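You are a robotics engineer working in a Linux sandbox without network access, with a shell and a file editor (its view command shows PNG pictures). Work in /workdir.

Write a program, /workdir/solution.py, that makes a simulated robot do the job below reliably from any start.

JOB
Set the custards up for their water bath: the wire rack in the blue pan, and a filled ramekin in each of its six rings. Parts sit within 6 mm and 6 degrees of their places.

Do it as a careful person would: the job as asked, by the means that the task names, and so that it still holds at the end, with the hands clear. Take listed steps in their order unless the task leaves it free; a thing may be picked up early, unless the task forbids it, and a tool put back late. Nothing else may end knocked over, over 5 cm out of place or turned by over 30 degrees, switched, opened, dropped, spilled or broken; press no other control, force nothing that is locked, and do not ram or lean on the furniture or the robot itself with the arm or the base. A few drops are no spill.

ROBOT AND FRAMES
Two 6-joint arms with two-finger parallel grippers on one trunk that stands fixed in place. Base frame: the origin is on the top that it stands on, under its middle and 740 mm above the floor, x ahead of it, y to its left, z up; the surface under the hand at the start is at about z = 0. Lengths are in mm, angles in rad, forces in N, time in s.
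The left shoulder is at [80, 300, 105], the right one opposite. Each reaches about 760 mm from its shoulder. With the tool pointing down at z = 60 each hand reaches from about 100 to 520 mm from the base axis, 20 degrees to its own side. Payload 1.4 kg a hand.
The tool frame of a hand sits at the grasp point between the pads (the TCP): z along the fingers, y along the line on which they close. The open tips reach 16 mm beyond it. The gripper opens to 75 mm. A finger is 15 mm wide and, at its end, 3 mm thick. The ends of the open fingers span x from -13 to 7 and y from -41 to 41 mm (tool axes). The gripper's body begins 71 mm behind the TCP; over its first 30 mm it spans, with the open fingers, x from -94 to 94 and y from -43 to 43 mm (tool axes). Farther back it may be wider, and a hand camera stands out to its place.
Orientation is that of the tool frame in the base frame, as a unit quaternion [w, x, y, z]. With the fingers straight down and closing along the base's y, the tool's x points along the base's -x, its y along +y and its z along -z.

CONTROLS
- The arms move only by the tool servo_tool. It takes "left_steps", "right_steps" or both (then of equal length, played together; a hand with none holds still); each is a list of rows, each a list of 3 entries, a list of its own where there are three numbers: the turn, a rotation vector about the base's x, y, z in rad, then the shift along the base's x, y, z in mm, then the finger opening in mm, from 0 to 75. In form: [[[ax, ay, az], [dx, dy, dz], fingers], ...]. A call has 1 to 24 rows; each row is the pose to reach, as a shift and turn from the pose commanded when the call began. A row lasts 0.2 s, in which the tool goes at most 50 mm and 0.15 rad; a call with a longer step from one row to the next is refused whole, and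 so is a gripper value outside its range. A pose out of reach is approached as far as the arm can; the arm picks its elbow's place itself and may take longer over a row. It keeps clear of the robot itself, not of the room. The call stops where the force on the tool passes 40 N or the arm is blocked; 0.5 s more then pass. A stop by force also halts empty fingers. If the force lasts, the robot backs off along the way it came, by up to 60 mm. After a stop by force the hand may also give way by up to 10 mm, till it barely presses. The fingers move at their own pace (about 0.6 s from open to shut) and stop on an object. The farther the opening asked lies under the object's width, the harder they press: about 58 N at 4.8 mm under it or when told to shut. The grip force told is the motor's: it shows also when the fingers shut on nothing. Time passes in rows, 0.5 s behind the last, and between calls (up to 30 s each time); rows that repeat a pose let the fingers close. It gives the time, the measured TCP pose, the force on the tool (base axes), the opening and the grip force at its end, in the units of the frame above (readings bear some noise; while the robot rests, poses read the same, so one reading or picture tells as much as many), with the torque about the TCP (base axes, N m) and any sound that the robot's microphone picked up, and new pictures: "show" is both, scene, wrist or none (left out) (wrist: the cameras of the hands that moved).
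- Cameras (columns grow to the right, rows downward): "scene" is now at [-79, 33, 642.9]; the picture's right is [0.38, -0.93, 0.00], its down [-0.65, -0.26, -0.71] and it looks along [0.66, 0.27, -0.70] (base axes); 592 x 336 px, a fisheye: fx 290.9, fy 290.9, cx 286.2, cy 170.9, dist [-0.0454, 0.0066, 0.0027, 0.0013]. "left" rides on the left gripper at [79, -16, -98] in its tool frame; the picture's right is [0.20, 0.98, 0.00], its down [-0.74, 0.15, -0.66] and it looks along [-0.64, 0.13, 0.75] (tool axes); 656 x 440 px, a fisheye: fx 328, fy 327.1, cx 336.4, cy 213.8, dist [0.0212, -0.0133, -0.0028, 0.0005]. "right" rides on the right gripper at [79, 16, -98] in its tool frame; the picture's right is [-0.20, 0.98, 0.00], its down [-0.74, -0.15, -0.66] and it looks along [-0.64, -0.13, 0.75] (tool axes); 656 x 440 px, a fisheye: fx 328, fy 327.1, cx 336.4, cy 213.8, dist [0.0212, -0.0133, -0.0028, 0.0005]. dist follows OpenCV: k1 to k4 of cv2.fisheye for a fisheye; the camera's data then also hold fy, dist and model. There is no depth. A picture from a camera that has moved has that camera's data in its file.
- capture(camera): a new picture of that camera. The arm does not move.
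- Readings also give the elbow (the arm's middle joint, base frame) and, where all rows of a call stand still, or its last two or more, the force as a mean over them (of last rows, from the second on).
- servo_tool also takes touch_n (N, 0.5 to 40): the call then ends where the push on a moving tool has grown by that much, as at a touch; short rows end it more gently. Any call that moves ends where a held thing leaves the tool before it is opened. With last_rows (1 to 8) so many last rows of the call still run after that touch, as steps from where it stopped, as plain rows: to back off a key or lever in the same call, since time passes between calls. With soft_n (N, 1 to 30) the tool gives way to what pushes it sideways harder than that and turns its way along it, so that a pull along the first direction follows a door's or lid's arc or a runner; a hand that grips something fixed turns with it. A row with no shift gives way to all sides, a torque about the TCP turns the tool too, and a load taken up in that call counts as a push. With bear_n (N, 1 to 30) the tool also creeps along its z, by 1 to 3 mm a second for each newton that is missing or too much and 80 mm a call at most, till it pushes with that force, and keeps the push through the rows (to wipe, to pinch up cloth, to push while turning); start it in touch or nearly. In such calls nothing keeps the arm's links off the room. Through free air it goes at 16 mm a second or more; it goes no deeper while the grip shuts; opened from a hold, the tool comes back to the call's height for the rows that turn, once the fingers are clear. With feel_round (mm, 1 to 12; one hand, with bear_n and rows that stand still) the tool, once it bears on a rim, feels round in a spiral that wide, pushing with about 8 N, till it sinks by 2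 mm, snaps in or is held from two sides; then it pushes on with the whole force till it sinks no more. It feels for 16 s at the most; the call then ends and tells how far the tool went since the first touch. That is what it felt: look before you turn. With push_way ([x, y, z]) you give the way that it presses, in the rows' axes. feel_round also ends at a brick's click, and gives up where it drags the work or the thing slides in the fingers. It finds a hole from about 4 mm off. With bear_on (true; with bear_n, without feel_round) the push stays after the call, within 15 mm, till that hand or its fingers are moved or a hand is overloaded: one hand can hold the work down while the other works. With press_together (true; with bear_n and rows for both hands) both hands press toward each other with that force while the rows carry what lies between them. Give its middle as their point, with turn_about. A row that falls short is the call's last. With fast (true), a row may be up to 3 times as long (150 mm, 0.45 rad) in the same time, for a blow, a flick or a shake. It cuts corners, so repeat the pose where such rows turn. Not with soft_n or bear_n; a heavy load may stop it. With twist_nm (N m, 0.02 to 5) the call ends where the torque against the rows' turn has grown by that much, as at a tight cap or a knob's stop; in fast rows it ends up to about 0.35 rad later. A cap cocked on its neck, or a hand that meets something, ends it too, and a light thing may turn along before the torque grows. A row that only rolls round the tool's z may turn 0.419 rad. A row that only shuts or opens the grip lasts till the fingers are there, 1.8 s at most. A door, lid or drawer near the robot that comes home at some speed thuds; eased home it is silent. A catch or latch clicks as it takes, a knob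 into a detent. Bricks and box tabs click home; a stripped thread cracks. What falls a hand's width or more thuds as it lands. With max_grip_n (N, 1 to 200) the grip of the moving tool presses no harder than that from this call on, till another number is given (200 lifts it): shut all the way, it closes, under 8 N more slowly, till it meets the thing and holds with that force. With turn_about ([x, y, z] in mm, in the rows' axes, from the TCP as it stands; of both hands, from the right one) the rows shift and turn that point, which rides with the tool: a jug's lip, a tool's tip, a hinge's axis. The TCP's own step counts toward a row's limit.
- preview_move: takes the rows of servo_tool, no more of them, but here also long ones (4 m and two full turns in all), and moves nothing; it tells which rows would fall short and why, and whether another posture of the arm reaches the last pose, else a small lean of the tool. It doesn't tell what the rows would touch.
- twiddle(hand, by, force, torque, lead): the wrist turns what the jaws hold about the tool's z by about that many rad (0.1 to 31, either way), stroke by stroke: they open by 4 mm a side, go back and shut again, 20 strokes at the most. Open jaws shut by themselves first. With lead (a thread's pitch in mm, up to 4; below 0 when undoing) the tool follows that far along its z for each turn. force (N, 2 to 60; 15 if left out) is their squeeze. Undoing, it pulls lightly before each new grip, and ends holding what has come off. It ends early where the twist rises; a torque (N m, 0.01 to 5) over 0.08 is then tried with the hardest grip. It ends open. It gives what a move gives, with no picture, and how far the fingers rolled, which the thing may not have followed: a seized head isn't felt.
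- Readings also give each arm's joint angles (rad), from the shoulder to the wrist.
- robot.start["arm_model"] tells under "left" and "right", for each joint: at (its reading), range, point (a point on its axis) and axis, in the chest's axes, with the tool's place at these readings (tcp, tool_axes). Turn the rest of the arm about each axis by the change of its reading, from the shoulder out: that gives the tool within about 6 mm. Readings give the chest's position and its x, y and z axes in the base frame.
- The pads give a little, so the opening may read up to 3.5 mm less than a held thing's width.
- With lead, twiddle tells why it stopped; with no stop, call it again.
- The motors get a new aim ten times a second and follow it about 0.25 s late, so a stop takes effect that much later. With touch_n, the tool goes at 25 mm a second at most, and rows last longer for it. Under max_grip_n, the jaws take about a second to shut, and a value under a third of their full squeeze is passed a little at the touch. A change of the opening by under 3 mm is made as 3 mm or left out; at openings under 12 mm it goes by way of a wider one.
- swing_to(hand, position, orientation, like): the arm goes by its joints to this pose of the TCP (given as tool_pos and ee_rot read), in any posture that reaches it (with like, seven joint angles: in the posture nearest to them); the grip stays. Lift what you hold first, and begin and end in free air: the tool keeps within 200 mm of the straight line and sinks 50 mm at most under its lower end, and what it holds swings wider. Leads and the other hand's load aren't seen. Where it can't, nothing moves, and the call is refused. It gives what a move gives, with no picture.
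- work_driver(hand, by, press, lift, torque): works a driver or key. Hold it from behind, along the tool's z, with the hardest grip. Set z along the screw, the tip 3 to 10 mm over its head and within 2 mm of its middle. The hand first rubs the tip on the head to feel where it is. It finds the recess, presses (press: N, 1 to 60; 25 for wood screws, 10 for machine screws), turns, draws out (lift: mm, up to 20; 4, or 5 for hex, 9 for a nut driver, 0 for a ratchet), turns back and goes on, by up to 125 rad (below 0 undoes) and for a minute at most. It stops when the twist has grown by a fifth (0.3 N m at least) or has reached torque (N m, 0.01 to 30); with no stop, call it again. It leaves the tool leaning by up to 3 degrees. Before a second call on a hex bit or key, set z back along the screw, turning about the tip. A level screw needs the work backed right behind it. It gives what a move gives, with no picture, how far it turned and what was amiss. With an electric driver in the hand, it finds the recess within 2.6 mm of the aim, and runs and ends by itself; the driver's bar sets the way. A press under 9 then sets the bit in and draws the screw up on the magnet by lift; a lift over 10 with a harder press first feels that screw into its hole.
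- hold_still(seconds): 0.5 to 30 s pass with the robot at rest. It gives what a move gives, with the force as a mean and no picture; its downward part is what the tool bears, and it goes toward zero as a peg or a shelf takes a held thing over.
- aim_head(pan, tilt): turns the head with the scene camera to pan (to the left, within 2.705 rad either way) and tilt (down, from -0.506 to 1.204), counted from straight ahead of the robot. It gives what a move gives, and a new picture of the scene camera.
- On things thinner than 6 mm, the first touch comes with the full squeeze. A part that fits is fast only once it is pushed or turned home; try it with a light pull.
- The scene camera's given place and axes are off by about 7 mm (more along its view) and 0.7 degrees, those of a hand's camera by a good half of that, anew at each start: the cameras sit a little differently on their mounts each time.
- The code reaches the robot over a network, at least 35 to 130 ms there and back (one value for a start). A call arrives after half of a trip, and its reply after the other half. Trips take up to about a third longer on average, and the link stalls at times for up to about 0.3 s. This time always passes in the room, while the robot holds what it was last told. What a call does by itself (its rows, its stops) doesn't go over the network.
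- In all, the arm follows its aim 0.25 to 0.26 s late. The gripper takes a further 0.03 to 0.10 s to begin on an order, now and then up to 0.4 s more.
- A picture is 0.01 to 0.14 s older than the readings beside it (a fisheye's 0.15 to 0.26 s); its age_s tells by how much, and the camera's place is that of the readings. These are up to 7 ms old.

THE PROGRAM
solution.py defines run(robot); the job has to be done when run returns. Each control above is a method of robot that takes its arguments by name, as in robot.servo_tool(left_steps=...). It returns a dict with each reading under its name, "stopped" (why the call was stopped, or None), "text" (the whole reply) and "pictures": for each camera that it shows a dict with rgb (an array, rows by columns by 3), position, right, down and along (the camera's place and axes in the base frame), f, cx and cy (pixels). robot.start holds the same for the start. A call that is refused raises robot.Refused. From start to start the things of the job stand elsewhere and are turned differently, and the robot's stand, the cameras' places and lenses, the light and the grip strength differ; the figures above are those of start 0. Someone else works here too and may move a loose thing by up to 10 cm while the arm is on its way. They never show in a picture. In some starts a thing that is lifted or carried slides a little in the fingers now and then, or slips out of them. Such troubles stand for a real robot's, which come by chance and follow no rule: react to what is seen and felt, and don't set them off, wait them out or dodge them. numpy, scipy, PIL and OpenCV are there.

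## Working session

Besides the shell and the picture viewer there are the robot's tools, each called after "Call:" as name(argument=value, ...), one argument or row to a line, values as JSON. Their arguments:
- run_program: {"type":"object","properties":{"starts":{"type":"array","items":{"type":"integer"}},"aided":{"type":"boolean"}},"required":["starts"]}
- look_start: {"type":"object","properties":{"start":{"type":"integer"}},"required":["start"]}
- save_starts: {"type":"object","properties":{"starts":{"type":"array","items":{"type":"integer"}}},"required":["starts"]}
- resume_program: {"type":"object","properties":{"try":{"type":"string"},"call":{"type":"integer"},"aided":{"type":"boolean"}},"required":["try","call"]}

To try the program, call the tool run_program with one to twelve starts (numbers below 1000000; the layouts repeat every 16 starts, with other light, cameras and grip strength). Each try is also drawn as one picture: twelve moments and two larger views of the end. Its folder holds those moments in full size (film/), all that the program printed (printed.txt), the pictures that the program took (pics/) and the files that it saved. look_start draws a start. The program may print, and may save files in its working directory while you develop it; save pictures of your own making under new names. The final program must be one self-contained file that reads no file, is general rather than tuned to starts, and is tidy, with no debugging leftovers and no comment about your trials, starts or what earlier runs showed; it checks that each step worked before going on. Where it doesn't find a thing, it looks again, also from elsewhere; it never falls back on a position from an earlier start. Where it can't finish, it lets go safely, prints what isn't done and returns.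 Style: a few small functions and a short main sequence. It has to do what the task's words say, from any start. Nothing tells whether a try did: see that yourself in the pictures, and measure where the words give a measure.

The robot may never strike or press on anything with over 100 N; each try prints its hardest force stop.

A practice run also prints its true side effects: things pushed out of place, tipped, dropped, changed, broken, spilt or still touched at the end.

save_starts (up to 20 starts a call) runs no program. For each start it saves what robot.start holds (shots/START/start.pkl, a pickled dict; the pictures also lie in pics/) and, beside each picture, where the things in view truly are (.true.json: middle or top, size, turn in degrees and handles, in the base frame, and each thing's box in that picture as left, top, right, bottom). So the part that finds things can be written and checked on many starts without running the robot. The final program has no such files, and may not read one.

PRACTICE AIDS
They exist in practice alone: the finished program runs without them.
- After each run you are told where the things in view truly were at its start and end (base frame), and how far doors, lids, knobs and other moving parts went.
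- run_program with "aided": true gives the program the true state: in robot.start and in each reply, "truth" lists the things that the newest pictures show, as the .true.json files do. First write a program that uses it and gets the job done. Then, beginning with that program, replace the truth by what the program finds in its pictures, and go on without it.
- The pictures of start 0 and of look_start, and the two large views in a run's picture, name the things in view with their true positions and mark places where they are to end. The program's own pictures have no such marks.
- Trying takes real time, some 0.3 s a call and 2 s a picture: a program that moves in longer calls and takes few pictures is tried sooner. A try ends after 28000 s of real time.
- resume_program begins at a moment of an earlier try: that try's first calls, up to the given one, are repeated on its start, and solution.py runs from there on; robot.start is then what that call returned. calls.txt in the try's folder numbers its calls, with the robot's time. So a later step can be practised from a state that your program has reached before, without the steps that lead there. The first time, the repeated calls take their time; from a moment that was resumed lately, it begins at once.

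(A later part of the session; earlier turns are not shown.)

Call:
run_program(
  starts=[2,3,5,9,13,14],
  aided=true,
)

```text
start 2: the program ran to its end; ended at 65 s after 61 calls; force stops 0; side effects: none; picture: runs/005_start2/film.png
truly, at the start (base frame, mm): enamel pan middle [369.0, 240.0, 25.0], turned -88.0 degrees; wire rack middle [353.0, 549.0, 47.0], turned 0.0 degrees; filled ramekin middle [165.0, -206.0, 30.0], turned 12.0 degrees; filled ramekin middle [326.0, -152.0, 34.0], turned -75.0 degrees; filled ramekin middle [468.0, -247.0, 30.0], turned 55.0 degrees; filled ramekin middle [188.0, 108.0, 24.0], turned -96.0 degrees; filled ramekin middle [344.0, -35.0, 34.0], turned -6.0 degrees; filled ramekin middle [528.0, -106.0, 30.0], turned -141.0 degrees; bath leaflet middle [630.0, 223.0, 133.0], turned -89.0 degrees; ramekin board middle [335.0, -93.0, 5.0], turned -98.0 degrees
truly, at the end (base frame, mm): enamel pan middle [369.0, 240.0, 25.0], turned -88.0 degrees; wire rack middle [353.0, 549.0, 47.0], turned 0.0 degrees; filled ramekin middle [165.0, -206.0, 30.0], turned 12.0 degrees; filled ramekin middle [326.0, -152.0, 34.0], turned -75.0 degrees; filled ramekin middle [468.0, -247.0, 30.0], turned 55.0 degrees; filled ramekin middle [188.0, 108.0, 24.0], turned -96.0 degrees; filled ramekin middle [344.0, -35.0, 34.0], turned -6.0 degrees; filled ramekin middle [528.0, -106.0, 30.0], turned -141.0 degrees; ramekin board middle [335.0, -93.0, 5.0], turned -98.0 degrees; bath leaflet middle [630.0, 223.0, 133.0], turned -89.0 degrees
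t 14.5
left cmd [353. 489. 150.] err [-3.5  0.5  0.8] [ 0.5 -0.4 -0.3] F [-3.0, -3.8, -2.6] w 75.0 0.1 t 18.1
left cmd [313. 549. 140.] err [-0.1 -1.4  0.6] [-0.2  0.1  0.7] F [-1.6, -2.0, -1.0] w 75.0 0.0 t 21.6
left cmd [353. 549. 125.] err [ 2.3  0.5 -0.5] [ 0.1  0.5 -0.2] F [6.4, 4.5, 3.2] w 75.0 0.1 t 22.9
left cmd [353. 549.  70.] err [ 1.5  0.3 -0.8] [ 0.2 -0.2 -0.1] F [3.7, 2.4, 1.5] w 75.0 0.0 t 24.2
left cmd [353. 549. 125.] err [-2.1 -1.1 -2.4] [-0.4  0.2  0.1] F [2.5, 2.0, 0.2] w 75.0 0.1 t 25.5
left cmd [300. 300. 160.] err [0.5 3.5 1.4] [-0.1 -0.6  0.1] F [-1.0, 1.0, -0.3] w 75.0 0.0 t 28.0
left cmd [136.4 109.7 150. ] err [-0.7 -2.2  2.4] [ 0.1 -0.1  0.1] F [1.4, -1.7, 1.7] w 75.0 0.1 t 30.9
left cmd [153.1  84.7  99. ] err [-3.3  1.  -0.4] [ 0.5 -0.   0. ] F [-1.1, -2.7, 1.4] w 75.0 0.0 t 32.5
left cmd [292.6 -39.3 150. ] err [1.  2.4 0.8] [-0.7 -0.6 -0.3] F [-3.0, 3.9, -2.5] w 75.0 0.0 t 34.6
left cmd [311.9 -62.1 109. ] err [-0.2 -2.5  0.1] [0.4 0.4 0. ] F [0.2, 0.1, 1.3] w 75.0 0.1 t 35.9
left cmd [300. 360. 160.] err [ 3.9 -0.3 -2.1] [ 0.4 -0.1  0.3] F [-0.5, -1.2, -1.4] w 75.0 0.1 t 39.8
right cmd [ 432.8 -209.2  150. ] err [-2.6  0.2 -0.2] [ 0.2  0.1 -0.3] F [-3.6, -1.2, -1.9] w 75.0 0.1 t 41.3
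right cmd [ 462.6 -205.3  105. ] err [2.9 0.7 3. ] [ 0.  -0.3  0.2] F [1.5, 2.6, 1.8] w 75.0 0.1 t 42.6
right cmd [ 516.3 -156.3  150. ] err [-0.7 -1.6 -3.1] [-0.2 -0.1 -0.3] F [-6.0, -1.8, -3.3] w 75.0 0.0 t 44.2
right cmd [ 544.1 -144.8  105. ] err [ 0.4 -1.6  0.8] [-0.1 -0.1 -0.1] F [4.9, 1.1, 2.7] w 75.0 0.0 t 45.6
right cmd [ 320.2 -203.3  150. ] err [1.5 1.5 1.4] [0.1 0.5 0.1] F [2.4, 0.6, 1.7] w 75.0 0.1 t 47.9
right cmd [ 346.4 -188.7  109. ] err [ 0.1 -0.5 -2.7] [-0.2  0.2  0. ] F [3.1, 1.5, 0.7] w 75.0 0.1 t 49.6
right cmd [ 114.6 -194.7  150. ] err [-3.8 -0.2  0.3] [ 0.7 -0.3 -0.3] F [-0.7, 0.6, 3.9] w 75.0 0.0 t 52.2
right cmd [ 136.9 -174.7  105. ] err [1.5 3.6 0.3] [-0.5 -0.1  0.6] F [0.7, 1.1, 2.8] w 75.0 0.0 t 53.6
right cmd [350.7 -86.2 150. ] err [ 1.7 -1.1 -2.3] [ 0.5 -0.2  0.5] F [-2.7, -1.8, -3.0] w 75.0 0.0 t 56.0
right cmd [372.6 -65.7 109. ] err [ 0.7 -2.4  1.1] [-0.5  0.6 -0.8] F [8.0, 5.0, 2.2] w 75.0 0.0 t 57.3
right cmd [219.1  66.8 150. ] err [-2.6  0.8  1.3] [ 0.8 -0.1  0. ] F [-1.5, -4.2, -1.6] w 75.0 0.1 t 59.4
right cmd [228.1  95.4  99. ] err [1.6 0.5 0.3] [-0.3  0.1 -0.3] F [3.0, 8.1, 3.0] w 75.0 0.1 t 60.7
right cmd [ 300. -360.  160.] err [ 1.3  1.5 -2.4] [-0.   0.   0.6] F [1.0, 0.8, 1.9] w 75.0 0.1 t 64.8

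start 3: the program ran to its end; ended at 60 s after 61 calls; force stops 0; side effects: none; picture: runs/005_start3/film.png
truly, at the start (base frame, mm): enamel pan middle [370.0, 217.0, 25.0], turned -89.0 degrees; wire rack middle [341.0, 539.0, 47.0], turned 5.0 degrees; filled ramekin middle [227.0, -235.0, 30.0], turned -98.0 degrees; filled ramekin middle [338.0, -238.0, 30.0], turned 91.0 degrees; filled ramekin middle [509.0, -221.0, 34.0], turned 65.0 degrees; filled ramekin middle [242.0, -38.0, 34.0], turned -25.0 degrees; filled ramekin middle [360.0, -47.0, 34.0], turned -2.0 degrees; filled ramekin middle [479.0, -55.0, 34.0], turned 21.0 degrees; ramekin board middle [356.0, -106.0, 5.0], turned -94.0 degrees; bath leaflet middle [623.0, 230.0, 133.0], turned -90.0 degrees
truly, at the end (base frame, mm): enamel pan middle [370.0, 217.0, 25.0], turned -89.0 degrees; wire rack middle [341.0, 539.0, 47.0], turned 5.0 degrees; filled ramekin middle [227.0, -235.0, 30.0], turned -98.0 degrees; filled ramekin middle [338.0, -238.0, 30.0], turned 91.0 degrees; filled ramekin middle [509.0, -221.0, 34.0], turned 65.0 degrees; filled ramekin middle [242.0, -38.0, 34.0], turned -25.0 degrees; filled ramekin middle [360.0, -47.0, 34.0], turned -2.0 degrees; filled ramekin middle [479.0, -55.0, 34.0], turned 21.0 degrees; ramekin board middle [356.0, -106.0, 5.0], turned -94.0 degrees; bath leaflet middle [623.0, 230.0, 133.0], turned -90.0 degrees
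 0.0 t 14.3
left cmd [341. 479. 150.] err [ 0.6  1.8 -1.8] [ 0.5 -0.2 -0.6] F [-1.6, -2.8, -2.5] w 75.0 0.0 t 17.7
left cmd [301. 539. 140.] err [-0.1 -0.8  2. ] [ 0.3 -0.   1. ] F [-1.7, -2.2, -1.3] w 75.0 0.0 t 21.1
left cmd [341. 539. 125.] err [ 0.4  1.4 -2.2] [-0.1  0.5 -0.1] F [4.6, 2.9, 1.6] w 75.0 0.0 t 22.6
left cmd [341. 539.  70.] err [ 0.3 -0.5  0.1] [ 0.  -0.2 -0.3] F [0.9, 2.5, 0.8] w 75.0 0.0 t 23.8
left cmd [341. 539. 125.] err [ 0.  -1.7 -3.2] [-0.3  0.2 -0. ] F [-1.1, -0.4, -1.3] w 75.0 0.0 t 25.0
left cmd [300. 300. 160.] err [0.5 2.2 3.7] [ 0.1 -0.2  0.1] F [4.2, 0.9, 2.6] w 75.0 0.0 t 27.4
left cmd [264.8   8.3 150. ] err [ 0.4  1.4 -0.6] [0.3 0.  0.2] F [-1.6, 3.4, -1.1] w 75.0 0.0 t 30.1
left cmd [279.  -18.1 109. ] err [ 1.4 -2.4 -0.1] [ 0.  -0.4 -0.1] F [3.4, -3.4, 2.4] w 75.0 0.1 t 31.3
left cmd [372.2   3.2 150. ] err [-2.9 -0.3  1. ] [-0.5 -0.3 -0.3] F [-2.4, 1.8, -1.6] w 75.0 0.0 t 32.8
left cmd [391.8 -19.5 109. ] err [0.2 0.4 3.5] [0.  0.1 0.1] F [6.5, -5.8, 3.5] w 75.0 0.0 t 34.0
left cmd [300. 360. 160.] err [-1.6  0.7 -1.9] [0.2 0.7 0. ] F [1.4, 0.4, 1.3] w 75.0 0.0 t 37.5
right cmd [ 472.1 -184.8  150. ] err [-1.9  0.   0.7] [ 0.3  0.1 -0.1] F [-3.0, 0.4, -2.2] w 75.0 0.1 t 39.1
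right cmd [ 501.7 -179.6  109. ] err [1.4 1.3 2. ] [-0.1 -0.2  0. ] F [-1.4, 0.0, 0.3] w 75.0 0.1 t 40.3
right cmd [ 299.6 -203.5  150. ] err [ 4.  -2.9 -4.3] [-0.2  0.1  0.1] F [6.5, 2.5, 3.6] w 75.0 0.1 t 42.3
right cmd [ 328.9 -197.   105. ] err [-2.4  0.8  1.8] [-0.1  0.2  0.1] F [2.3, 0.6, 1.5] w 75.0 0.0 t 43.8
right cmd [ 183.8 -206.7  150. ] err [ 0.3  1.4 -1.1] [ 0.1 -0.1 -0. ] F [1.6, 0.3, 1.6] w 75.0 0.1 t 45.4
right cmd [ 211.8 -195.9  105. ] err [-1.8  0.6  0.8] [0.  0.1 0. ] F [1.6, 1.7, 1.4] w 75.0 0.0 t 46.8
right cmd [ 474.3 -106.4  150. ] err [ 0.6 -1.3  1.5] [ 0.  -0.6  0.1] F [-5.1, -2.4, -3.0] w 75.0 0.1 t 49.5
right cmd [500.2 -91.3 109. ] err [ 0.  -1.3 -0.9] [-0.   0.3 -0.1] F [-5.7, -1.9, -2.6] w 75.0 0.2 t 50.7
right cmd [364.1 -98.4 150. ] err [-0.7  1.2 -2.9] [-0.   0.5 -0.1] F [3.3, 1.5, 1.5] w 75.0 0.0 t 52.4
right cmd [387.1 -79.1 109. ] err [-1.2 -1.1 -0.3] [-0.1  0.2 -0.3] F [5.0, 2.8, 2.3] w 75.0 0.0 t 53.6
right cmd [190.4 -38.7 150. ] err [2.  3.5 2.9] [ 0.8 -0.4  0.4] F [1.0, 2.4, 0.9] w 75.0 0.0 t 55.6
right cmd [207.5 -14.  109. ] err [-0.9  0.2  0.9] [-0.6  0.1  0.1] F [0.6, 3.3, 2.3] w 75.0 0.1 t 56.8
right cmd [ 300. -360.  160.] err [ 2.  -1.8 -2.3] [-0.1  0.  -0.2] F [-1.1, -0.2, -2.0] w 75.0 0.0 t 59.9

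start 5: the program ran to its end; ended at 67 s after 61 calls; force stops 0; side effects: none; picture: runs/005_start5/film.png
truly, at the start (base frame, mm): enamel pan middle [391.0, 242.0, 25.0], turned -89.0 degrees; wire rack middle [344.0, 550.0, 47.0], turned 1.0 degrees; filled ramekin middle [191.0, -228.0, 30.0], turned -33.0 degrees; filled ramekin middle [354.0, -242.0, 30.0], turned -84.0 degrees; filled ramekin middle [542.0, -225.0, 31.0], turned 31.0 degrees; filled ramekin middle [233.0, -8.0, 34.0], turned -95.0 degrees; filled ramekin middle [371.0, -46.0, 34.0], turned 0.0 degrees; filled ramekin middle [490.0, -50.0, 34.0], turned 23.0 degrees; ramekin board middle [369.0, -105.0, 5.0], turned -92.0 degrees; bath leaflet middle [628.0, 245.0, 133.0], turned -91.0 degrees
truly, at the end (base frame, mm): enamel pan middle [391.0, 242.0, 25.0], turned -89.0 degrees; wire rack middle [344.0, 550.0, 47.0], turned 1.0 degrees; filled ramekin middle [191.0, -228.0, 30.0], turned -33.0 degrees; filled ramekin middle [354.0, -242.0, 30.0], turned -84.0 degrees; filled ramekin middle [542.0, -225.0, 31.0], turned 31.0 degrees; filled ramekin middle [233.0, -8.0, 34.0], turned -95.0 degrees; filled ramekin middle [371.0, -46.0, 34.0], turned 0.0 degrees; filled ramekin middle [490.0, -50.0, 34.0], turned 23.0 degrees; ramekin board middle [369.0, -105.0, 5.0], turned -92.0 degrees; bath leaflet middle [628.0, 245.0, 133.0], turned -91.0 degrees

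left cmd [344. 490. 150.] err [-1.  -0.6  0. ] [ 0.5 -0.  -0.6] F [-2.4, -1.7, -2.1] w 75.0 0.1 t 19.1
left cmd [304. 550. 140.] err [ 1.5 -2.2  0.9] [-0.2  0.1  0.7] F [-0.8, -1.5, -0.6] w 75.0 0.1 t 22.7
left cmd [344. 550. 125.] err [-0.3  2.8 -2.1] [-0.2  0.4 -0.3] F [2.4, 2.0, 1.1] w 75.0 0.1 t 24.1
left cmd [344. 550.  70.] err [0.6 0.7 1.5] [-0.   0.1  0.1] F [1.8, 1.8, 0.1] w 75.0 0.0 t 25.5
left cmd [344. 550. 125.] err [ 0.3 -1.1 -5.5] [-0.   0.1 -0. ] F [0.1, -0.7, -1.6] w 75.0 0.1 t 27.0
left cmd [300. 300. 160.] err [2.3 0.5 4.9] [-0.1 -0.6 -0.1] F [1.7, 0.3, 1.2] w 75.0 0.1 t 29.6
left cmd [181.7  -2.4 150. ] err [-4.9  0.9  0.5] [ 0.2 -0.   0.2] F [-1.5, 2.7, -0.4] w 75.0 0.1 t 32.6
left cmd [196.4 -28.5 109. ] err [ 1.3 -3.4 -0.3] [ 0.4 -0.1 -0.1] F [1.1, -3.7, 1.0] w 75.0 0.0 t 34.0
left cmd [382.2   4.4 150. ] err [-0.4 -0.5 -0.1] [-0.4 -0.5 -0.3] F [7.7, -7.1, 5.0] w 75.0 0.1 t 36.1
left cmd [402.2 -17.9 109. ] err [-0.1  2.4  1. ] [0.1 0.2 0.3] F [2.0, -2.7, 1.2] w 75.0 0.1 t 37.5
left cmd [300. 360. 160.] err [ 2.4 -1.9 -1.8] [0.2 0.5 0. ] F [1.5, -1.4, -0.1] w 75.0 0.2 t 41.2
right cmd [ 505.9 -188.1  150. ] err [-2.1 -1.6  2.1] [-0.1  0.3 -0. ] F [-4.5, -1.3, -2.2] w 75.0 0.0 t 43.0
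right cmd [ 535.5 -183.5  106. ] err [1.4 0.5 1.1] [ 0.1 -0.6  0.1] F [-9.0, -2.1, -3.5] w 75.0 0.0 t 44.4
right cmd [ 332.7 -289.   150. ] err [ 5.2  0.6 -3.5] [-0.2  0.1 -0. ] F [3.2, 1.4, 1.7] w 75.0 0.0 t 46.8
right cmd [ 362.1 -283.2  105. ] err [-3.7 -1.   0.6] [ 0.   0.5 -0.1] F [1.4, -0.9, 0.5] w 75.0 0.1 t 48.4
right cmd [ 184.9 -279.2  150. ] err [1.7 0.4 1.8] [ 0.3 -0.4 -0.4] F [1.9, -0.9, 1.2] w 75.0 0.0 t 50.5
right cmd [ 211.2 -264.8  105. ] err [-2.3  0.1  0.6] [-0.   0.2  0.2] F [1.7, -0.6, 2.4] w 75.0 0.0 t 51.9
right cmd [ 485.2 -101.4  150. ] err [-0.3 -0.4 -2.6] [ 0.   0.1 -0.1] F [-5.5, -3.2, -3.5] w 75.0 0.0 t 55.2
right cmd [511.1 -86.3 109. ] err [-1.  -0.2  1.1] [-0.2  0.   0.1] F [-4.1, -2.3, -0.2] w 75.0 0.1 t 56.7
right cmd [321.2 -32.5 150. ] err [ 0.8  2.2 -1.9] [ 0.3 -0.2  0.2] F [3.4, 2.5, 1.5] w 75.0 0.1 t 58.9
right cmd [344.4 -13.5 109. ] err [-1.1  0.3 -0.6] [-0.4  0.4  0.1] F [1.5, 3.1, 1.3] w 75.0 0.1 t 60.3
right cmd [253.8 -55.2 150. ] err [ 1.6 -0.1  2. ] [ 0.1 -0.1 -0.1] F [0.7, -0.5, -0.8] w 75.0 0.0 t 62.0
right cmd [269.1 -29.4 109. ] err [ 0.6 -0.8  0.8] [ 0.2  0.1 -0.2] F [2.6, 3.0, 2.0] w 75.0 0.0 t 63.4
right cmd [ 300. -360.  160.] err [ 1.   1.7 -0.7] [-0.5 -0.2  0.3] F [2.6, 0.1, 1.5] w 75.0 0.0 t 66.6

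start 9: the program ran to its end; ended at 62 s after 61 calls; force stops 0; side effects: none; picture: runs/005_start9/film.png
truly, at the start (base frame, mm): enamel pan middle [386.0, 235.0, 25.0], turned -86.0 degrees; wire rack middle [414.0, 566.0, 47.0], turned 0.0 degrees; filled ramekin middle [154.0, -203.0, 31.0], turned -103.0 degrees; filled ramekin middle [292.0, -192.0, 34.0], turned -127.0 degrees; filled ramekin middle [480.0, -151.0, 34.0], turned -6.0 degrees; filled ramekin middle [129.0, 4.0, 29.0], turned -28.0 degrees; filled ramekin middle [329.0, -27.0, 34.0], turned 4.0 degrees; filled ramekin middle [447.0, -22.0, 34.0], turned 27.0 degrees; bath leaflet middle [623.0, 230.0, 133.0], turned -90.0 degrees; ramekin board middle [331.0, -86.0, 5.0], turned -88.0 degrees
truly, at the end (base frame, mm): enamel pan middle [386.0, 235.0, 25.0], turned -86.0 degrees; wire rack middle [414.0, 566.0, 47.0], turned 0.0 degrees; filled ramekin middle [154.0, -203.0, 31.0], turned -103.0 degrees; filled ramekin middle [292.0, -192.0, 34.0], turned -127.0 degrees; filled ramekin middle [480.0, -151.0, 34.0], turned -6.0 degrees; filled ramekin middle [129.0, 4.0, 29.0], turned -28.0 degrees; filled ramekin middle [329.0, -27.0, 34.0], turned 4.0 degrees; filled ramekin middle [447.0, -22.0, 34.0], turned 27.0 degrees; ramekin board middle [331.0, -86.0, 5.0], turned -88.0 degrees; bath leaflet middle [623.0, 230.0, 133.0], turned -90.0 degrees
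4. 506. 150.] err [-0.3 -0.1  1.1] [ 0.8 -0.5  0.1] F [-7.5, -6.6, -4.9] w 75.0 0.1 t 17.8
left cmd [374. 566. 140.] err [ 1.5 -1.5 -0.1] [0.1 0.1 0.4] F [-9.1, -8.0, -5.4] w 75.0 0.1 t 21.2
left cmd [414. 566. 125.] err [-1.3  1.   0.6] [ 0.1  0.2 -0.1] F [7.3, 4.7, 4.1] w 75.0 0.0 t 22.6
left cmd [414. 566.  70.] err [ 1.2  0.6 -6.1] [-0.2  0.5 -0.1] F [3.9, 4.0, 0.3] w 75.0 0.0 t 23.8
left cmd [414. 566. 125.] err [-0.7 -0.4  5.8] [ 0.6 -0.9  0.2] F [-3.4, -2.8, -1.7] w 75.0 0.0 t 25.0
left cmd [300. 300. 160.] err [ 2.5  0.5 -2.5] [-0.7  0.2 -0.1] F [2.7, 1.1, 1.5] w 75.0 0.1 t 27.6
left cmd [ 81.3  23.7 150. ] err [-1.  -1.   3.5] [-0.1 -0.2  0.4] F [-0.8, -0.3, 1.7] w 75.0 0.1 t 30.8
left cmd [ 88.1  -5.5 104. ] err [-0.9  1.  -3.2] [ 0.5 -0.4 -0.1] F [0.2, -2.3, 0.8] w 75.0 0.1 t 32.1
left cmd [342.4  22.9 150. ] err [-1.  -0.1  0.5] [-0.6 -0.2 -0.7] F [-2.3, 2.0, -2.7] w 75.0 0.1 t 34.5
left cmd [ 3.614e+02 -3.000e-01  1.090e+02] err [0.6 0.6 3.7] [-0.1  0.3  0.3] F [1.0, -0.1, 1.4] w 75.0 0.1 t 35.8
left cmd [300. 360. 160.] err [ 2.   0.7 -3.8] [0.2 0.2 0.1] F [3.9, 0.2, 1.5] w 75.0 0.0 t 39.0
right cmd [ 465.8 -200.6  150. ] err [-1.4 -0.6  0.5] [ 0.   0.3 -0.1] F [-6.2, -1.6, -2.8] w 75.0 0.1 t 40.6
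right cmd [ 494.  -190.6  109. ] err [0.6 0.3 1.4] [ 0.2 -0.5 -0.1] F [-0.4, -0.3, 1.2] w 75.0 0.1 t 41.9
right cmd [ 282.5 -242.7  150. ] err [ 4.2  0.1 -1.9] [-0.1 -0.1  0.2] F [-0.1, 0.1, 0.1] w 75.0 0.1 t 43.9
right cmd [ 309.7 -230.1  109. ] err [-2.2 -0.3  2.1] [-0.1  0.6  0. ] F [2.5, 0.3, 2.2] w 75.0 0.0 t 45.1
right cmd [447.1 -73.6 150. ] err [ 1.1 -0.5  5.8] [ 0.5 -0.8 -0.1] F [0.7, 0.4, 1.9] w 75.0 0.0 t 47.4
right cmd [471.5 -56.1 109. ] err [-1.8 -0.9 -4.9] [-0.3  0.6 -0. ] F [-5.8, -4.0, -1.0] w 75.0 0.0 t 48.6
right cmd [278.  -18.9 150. ] err [ 2.   3.3 -4.7] [ 0.2 -0.2  0.4] F [2.6, 1.9, 2.5] w 75.0 0.1 t 50.7
right cmd [299.1   2.5 109. ] err [-3.9  0.8  0.7] [-0.7  0.6  0.2] F [-1.0, 0.2, -0.5] w 75.0 0.1 t 51.9
right cmd [ 103.  -195.3  150. ] err [ 3.  -0.2  1.2] [ 0.9 -0.4 -0.1] F [2.4, 0.2, 2.4] w 75.0 0.1 t 54.4
right cmd [ 123.8 -173.8  106. ] err [-0.4  0.1  1.9] [-0.2  0.3 -0. ] F [0.4, 0.9, 1.1] w 75.0 0.1 t 55.6
right cmd [ 81.4 -16.  150. ] err [ 1. -3. -2.] [ 0.1 -0.7 -0.5] F [0.1, -4.1, -1.2] w 75.0 0.0 t 57.4
right cmd [ 88.   13.3 104. ] err [-2.2  2.3  0.8] [-0.3  0.4  0.4] F [0.6, 3.4, 1.7] w 75.0 0.1 t 58.7
right cmd [ 300. -360.  160.] err [ 1.3  0.2 -1.7] [-0.2  0.2 -0. ] F [-0.2, 0.6, -0.4] w 75.0 0.0 t 62.3

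start 13: the program ran to its end; ended at 51 s after 65 calls; force stops 0; side effects: none; picture: runs/005_start13/film.png
truly, at the start (base frame, mm): enamel pan middle [368.0, 230.0, 25.0], turned -90.0 degrees; wire rack middle [371.0, 572.0, 47.0], turned -2.0 degrees; filled ramekin middle [155.0, -164.0, 24.0], turned 94.0 degrees; filled ramekin middle [388.0, -151.0, 34.0], turned -70.0 degrees; filled ramekin middle [519.0, -218.0, 32.0], turned -81.0 degrees; filled ramekin middle [259.0, -16.0, 34.0], turned 34.0 degrees; filled ramekin middle [394.0, -32.0, 34.0], turned -1.0 degrees; filled ramekin middle [513.0, -38.0, 34.0], turned 22.0 degrees; bath leaflet middle [599.0, 234.0, 133.0], turned -91.0 degrees; ramekin board middle [391.0, -92.0, 5.0], turned -93.0 degrees
truly, at the end (base frame, mm): enamel pan middle [368.0, 230.0, 25.0], turned -90.0 degrees; wire rack middle [371.0, 572.0, 47.0], turned -2.0 degrees; filled ramekin middle [155.0, -164.0, 24.0], turned 94.0 degrees; filled ramekin middle [388.0, -151.0, 34.0], turned -70.0 degrees; filled ramekin middle [519.0, -218.0, 32.0], turned -81.0 degrees; filled ramekin middle [259.0, -16.0, 34.0], turned 34.0 degrees; filled ramekin middle [394.0, -32.0, 34.0], turned -1.0 degrees; filled ramekin middle [513.0, -38.0, 34.0], turned 22.0 degrees; ramekin board middle [391.0, -92.0, 5.0], turned -93.0 degrees; bath leaflet middle [599.0, 234.0, 133.0], turned -91.0 degrees
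 reach, approached as far as the arm can: row 1 (row 1: the arm would meet the other arm; short by 34.0 mm and 0.07 rad)
right cmd [ 405.4 -189.2  109. ] err [ 57.4 -34.2  18.2] [-1.3  5.3 -6.9] F [3.0, 0.8, 0.5] w 74.9 0.0 t 42.3
right hand out of reach, approached as far as the arm can: row 2 (row 2: the arm would meet the other arm; short by 22.0 mm and 0.052 rad)
right cmd [508.1 -89.4 150. ] err [-25.  -90.  -12.3] [-3.4  8.8 -9.3] F [3.9, 1.2, 0.0] w 74.9 0.2 t 43.5
right hand out of reach, approached as far as the arm can: row 1 (row 1: the arm would meet the other arm; short by 29.0 mm and 0.052 rad)
right cmd [534.  -74.4 109. ] err [ -51.3 -104.3   28.6] [-3.4  8.8 -9.5] F [-1.5, -0.7, -1.6] w 74.9 0.0 t 44.4
right hand out of reach, approached as far as the arm can: row 1 (row 1: the arm would meet the other arm; short by 34.0 mm and 0.07 rad)
right cmd [396.9 -83.5 150. ] err [ 85.9 -95.2 -12.4] [  2.2  -5.2 -16.7] F [-2.8, -0.2, -2.1] w 74.9 0.0 t 45.3
right hand out of reach, approached as far as the arm can: row 1 (row 1: the arm would meet the other arm; short by 32.0 mm and 0.07 rad)
right cmd [420.3 -64.8 109. ] err [  62.5 -113.9   28.6] [ -0.2   0.3 -17.2] F [-1.8, -0.8, -1.2] w 74.9 0.1 t 46.1
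right hand out of reach, approached as far as the arm can: row 1 (row 1: the arm would meet the other arm; short by 38.0 mm and 0.087 rad)
right cmd [276.2 -64.7 150. ] err [ 206.6 -114.   -12.4] [  6.1 -10.  -31.3] F [-2.0, -1.3, -1.1] w 74.9 0.1 t 47.0
right hand out of reach, approached as far as the arm can: row 1 (row 1: the arm would meet the other arm; short by 36.0 mm and 0.087 rad)
right cmd [293.4 -40.1 109. ] err [ 189.4 -138.5   28.6] [ -0.3   0.3 -32.1] F [-2.9, -0.9, -1.3] w 74.9 0.1 t 47.9
right hand out of reach, approached as far as the arm can: row 1 (row 1: the arm would meet the other arm; short by 36.0 mm and 0.052 rad)
right cmd [ 172.3 -212.6  150. ] err [310.5  34.  -12.4] [  5.2 -10.5 -21.8] F [-3.7, -1.2, -0.4] w 74.9 0.0 t 48.7
right hand out of reach, approached as far as the arm can: row 1 (row 1: the arm would meet the other arm; short by 34.0 mm and 0.052 rad)
right cmd [ 189.4 -188.1   99. ] err [293.4   9.6  38.6] [ -0.3   0.3 -24.8] F [-1.9, -0.9, 0.3] w 74.9 0.0 t 49.6
right hand out of reach, approached as far as the arm can: row 1 (row 1: the arm would meet the other arm; short by 20.0 mm and 0.017 rad)
right cmd [ 300. -360.  160.] err [177.1 170.3 -23.1] [ 0.4 -3.9 15.5] F [0.5, 0.0, -0.2] w 74.9 0.0 t 50.5

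start 14: the program ran to its end; ended at 65 s after 61 calls; force stops 0; side effects: none; picture: runs/005_start14/film.png
truly, at the start (base frame, mm): enamel pan middle [376.0, 243.0, 25.0], turned -89.0 degrees; wire rack middle [346.0, 551.0, 47.0], turned 5.0 degrees; filled ramekin middle [302.0, -207.0, 34.0], turned 145.0 degrees; filled ramekin middle [433.0, -197.0, 34.0], turned 9.0 degrees; filled ramekin middle [589.0, -175.0, 30.0], turned -179.0 degrees; filled ramekin middle [206.0, -15.0, 30.0], turned 62.0 degrees; filled ramekin middle [397.0, -46.0, 34.0], turned 4.0 degrees; filled ramekin middle [599.0, -66.0, 24.0], turned -10.0 degrees; ramekin board middle [398.0, -105.0, 5.0], turned -88.0 degrees; bath leaflet middle [631.0, 242.0, 133.0], turned -91.0 degrees
truly, at the end (base frame, mm): enamel pan middle [376.0, 243.0, 25.0], turned -89.0 degrees; wire rack middle [346.0, 551.0, 47.0], turned 5.0 degrees; filled ramekin middle [302.0, -207.0, 34.0], turned 145.0 degrees; filled ramekin middle [433.0, -197.0, 34.0], turned 9.0 degrees; filled ramekin middle [589.0, -175.0, 30.0], turned -179.0 degrees; filled ramekin middle [206.0, -15.0, 30.0], turned 62.0 degrees; filled ramekin middle [397.0, -46.0, 34.0], turned 4.0 degrees; filled ramekin middle [599.0, -66.0, 24.0], turned -10.0 degrees; ramekin board middle [398.0, -105.0, 5.0], turned -88.0 degrees; bath leaflet middle [631.0, 242.0, 133.0], turned -91.0 degrees
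cmd [346. 491. 150.] err [-1.6 -0.6  1.1] [ 0.8 -0.1 -0.3] F [-1.3, -0.3, -0.4] w 74.9 0.1 t 18.5
left cmd [306. 551. 140.] err [ 0.5 -0.1  0.6] [-0.1  0.   0.7] F [1.0, -1.5, -0.2] w 74.9 0.0 t 22.1
left cmd [346. 551. 125.] err [-0.2  0.5 -1.9] [ 0.   0.7 -0.3] F [6.3, 5.0, 2.8] w 74.9 0.0 t 23.4
left cmd [346. 551.  70.] err [1.1 1.7 1.7] [ 0.3 -0.1  0.2] F [1.3, 1.2, 2.6] w 74.9 0.0 t 24.8
left cmd [346. 551. 125.] err [-1.4 -1.8 -4.9] [-0.3 -0.1 -0. ] F [-0.5, -1.0, -1.3] w 74.9 0.1 t 26.1
left cmd [300. 300. 160.] err [2.4 1.6 2.9] [-0.1 -0.5  0.2] F [2.8, 0.4, 0.9] w 74.9 0.1 t 28.6
left cmd [155.3  -5.4 150. ] err [-2.4  1.3  1.3] [-0.  -0.1  0. ] F [-0.9, 4.8, -2.2] w 74.9 0.1 t 31.8
left cmd [167.9 -32.6 105. ] err [ 0.3 -2.6 -0.9] [ 0.4  0.  -0.1] F [-0.1, -2.2, 1.6] w 74.9 0.2 t 33.1
left cmd [406.1   4.8 150. ] err [-0.  -0.4  1.2] [-0.3 -0.5 -0.2] F [-4.3, 3.1, -3.4] w 74.9 0.0 t 35.5
left cmd [427.1 -16.7 109. ] err [-0.7  0.3  0.9] [-0.   0.1 -0.1] F [-10.4, 9.6, -5.1] w 74.9 0.0 t 36.8
left cmd [300. 360. 160.] err [-0.2 -1.2 -0.1] [0.2 0.4 0. ] F [2.0, 0.3, 2.4] w 74.9 0.1 t 40.4
right cmd [ 550.1 -141.   150. ] err [-3.1 -0.9 -6. ] [-0.2  1.2 -0.1] F [-5.0, -0.8, -3.6] w 74.9 0.1 t 42.6
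right cmd [ 579.3 -134.1  105. ] err [0.5 1.3 5.1] [ 0.2 -0.8 -0.1] F [-7.9, -2.7, -2.4] w 74.9 0.0 t 44.0
right cmd [ 392.9 -164.5  150. ] err [ 4.1 -0.4  0.8] [ 0.2 -0.3 -0.1] F [8.4, 3.4, 1.8] w 74.9 0.1 t 46.1
right cmd [ 421.8 -156.5  109. ] err [-1.1  0.1 -0.4] [-0.1  0.1  0.3] F [3.9, 1.1, 1.9] w 74.9 0.1 t 47.4
right cmd [ 289.1 -257.   150. ] err [ 2.  -0.3  0.6] [ 0.  -0.3  0. ] F [2.4, 0.5, 1.0] w 74.9 0.1 t 49.4
right cmd [ 317.1 -246.2  109. ] err [-1.4 -0.9  0.7] [-0.   0.4 -0.4] F [2.6, -0.5, -0.2] w 74.9 0.2 t 50.7
right cmd [ 588.2 -116.5  150. ] err [-2.3 -0.3 -5.3] [-0.2  0.3  0.2] F [-10.2, -4.2, -6.6] w 74.9 0.0 t 53.8
right cmd [ 615.7 -104.5   99. ] err [0.6 0.  0.5] [ 0.  -0.  -0.1] F [-10.4, -2.8, -4.4] w 74.9 0.1 t 55.2
right cmd [398.3 -97.6 150. ] err [4.7 3.5 5.8] [ 0.8 -1.2 -0. ] F [4.6, 2.9, 3.0] w 74.9 0.0 t 57.4
right cmd [422.3 -79.5 109. ] err [-3.2 -2.2 -3. ] [-0.6  1.1  0.1] F [4.1, 1.8, 2.3] w 74.9 0.1 t 58.7
right cmd [229.7 -60.8 150. ] err [-0.   1.2  0.4] [ 0.6 -0.4  0.1] F [1.2, 2.1, 1.5] w 74.9 0.0 t 60.8
right cmd [243.4 -34.1 105. ] err [ 1.4 -0.1 -0.1] [-0.6  0.1 -0.5] F [2.1, 2.7, 1.3] w 74.9 0.1 t 62.2
right cmd [ 300. -360.  160.] err [-1.1 -2.1 -1.2] [ 0.1 -0.1  0.5] F [-0.1, 0.7, -1.9] w 74.9 0.1 t 65.1
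```

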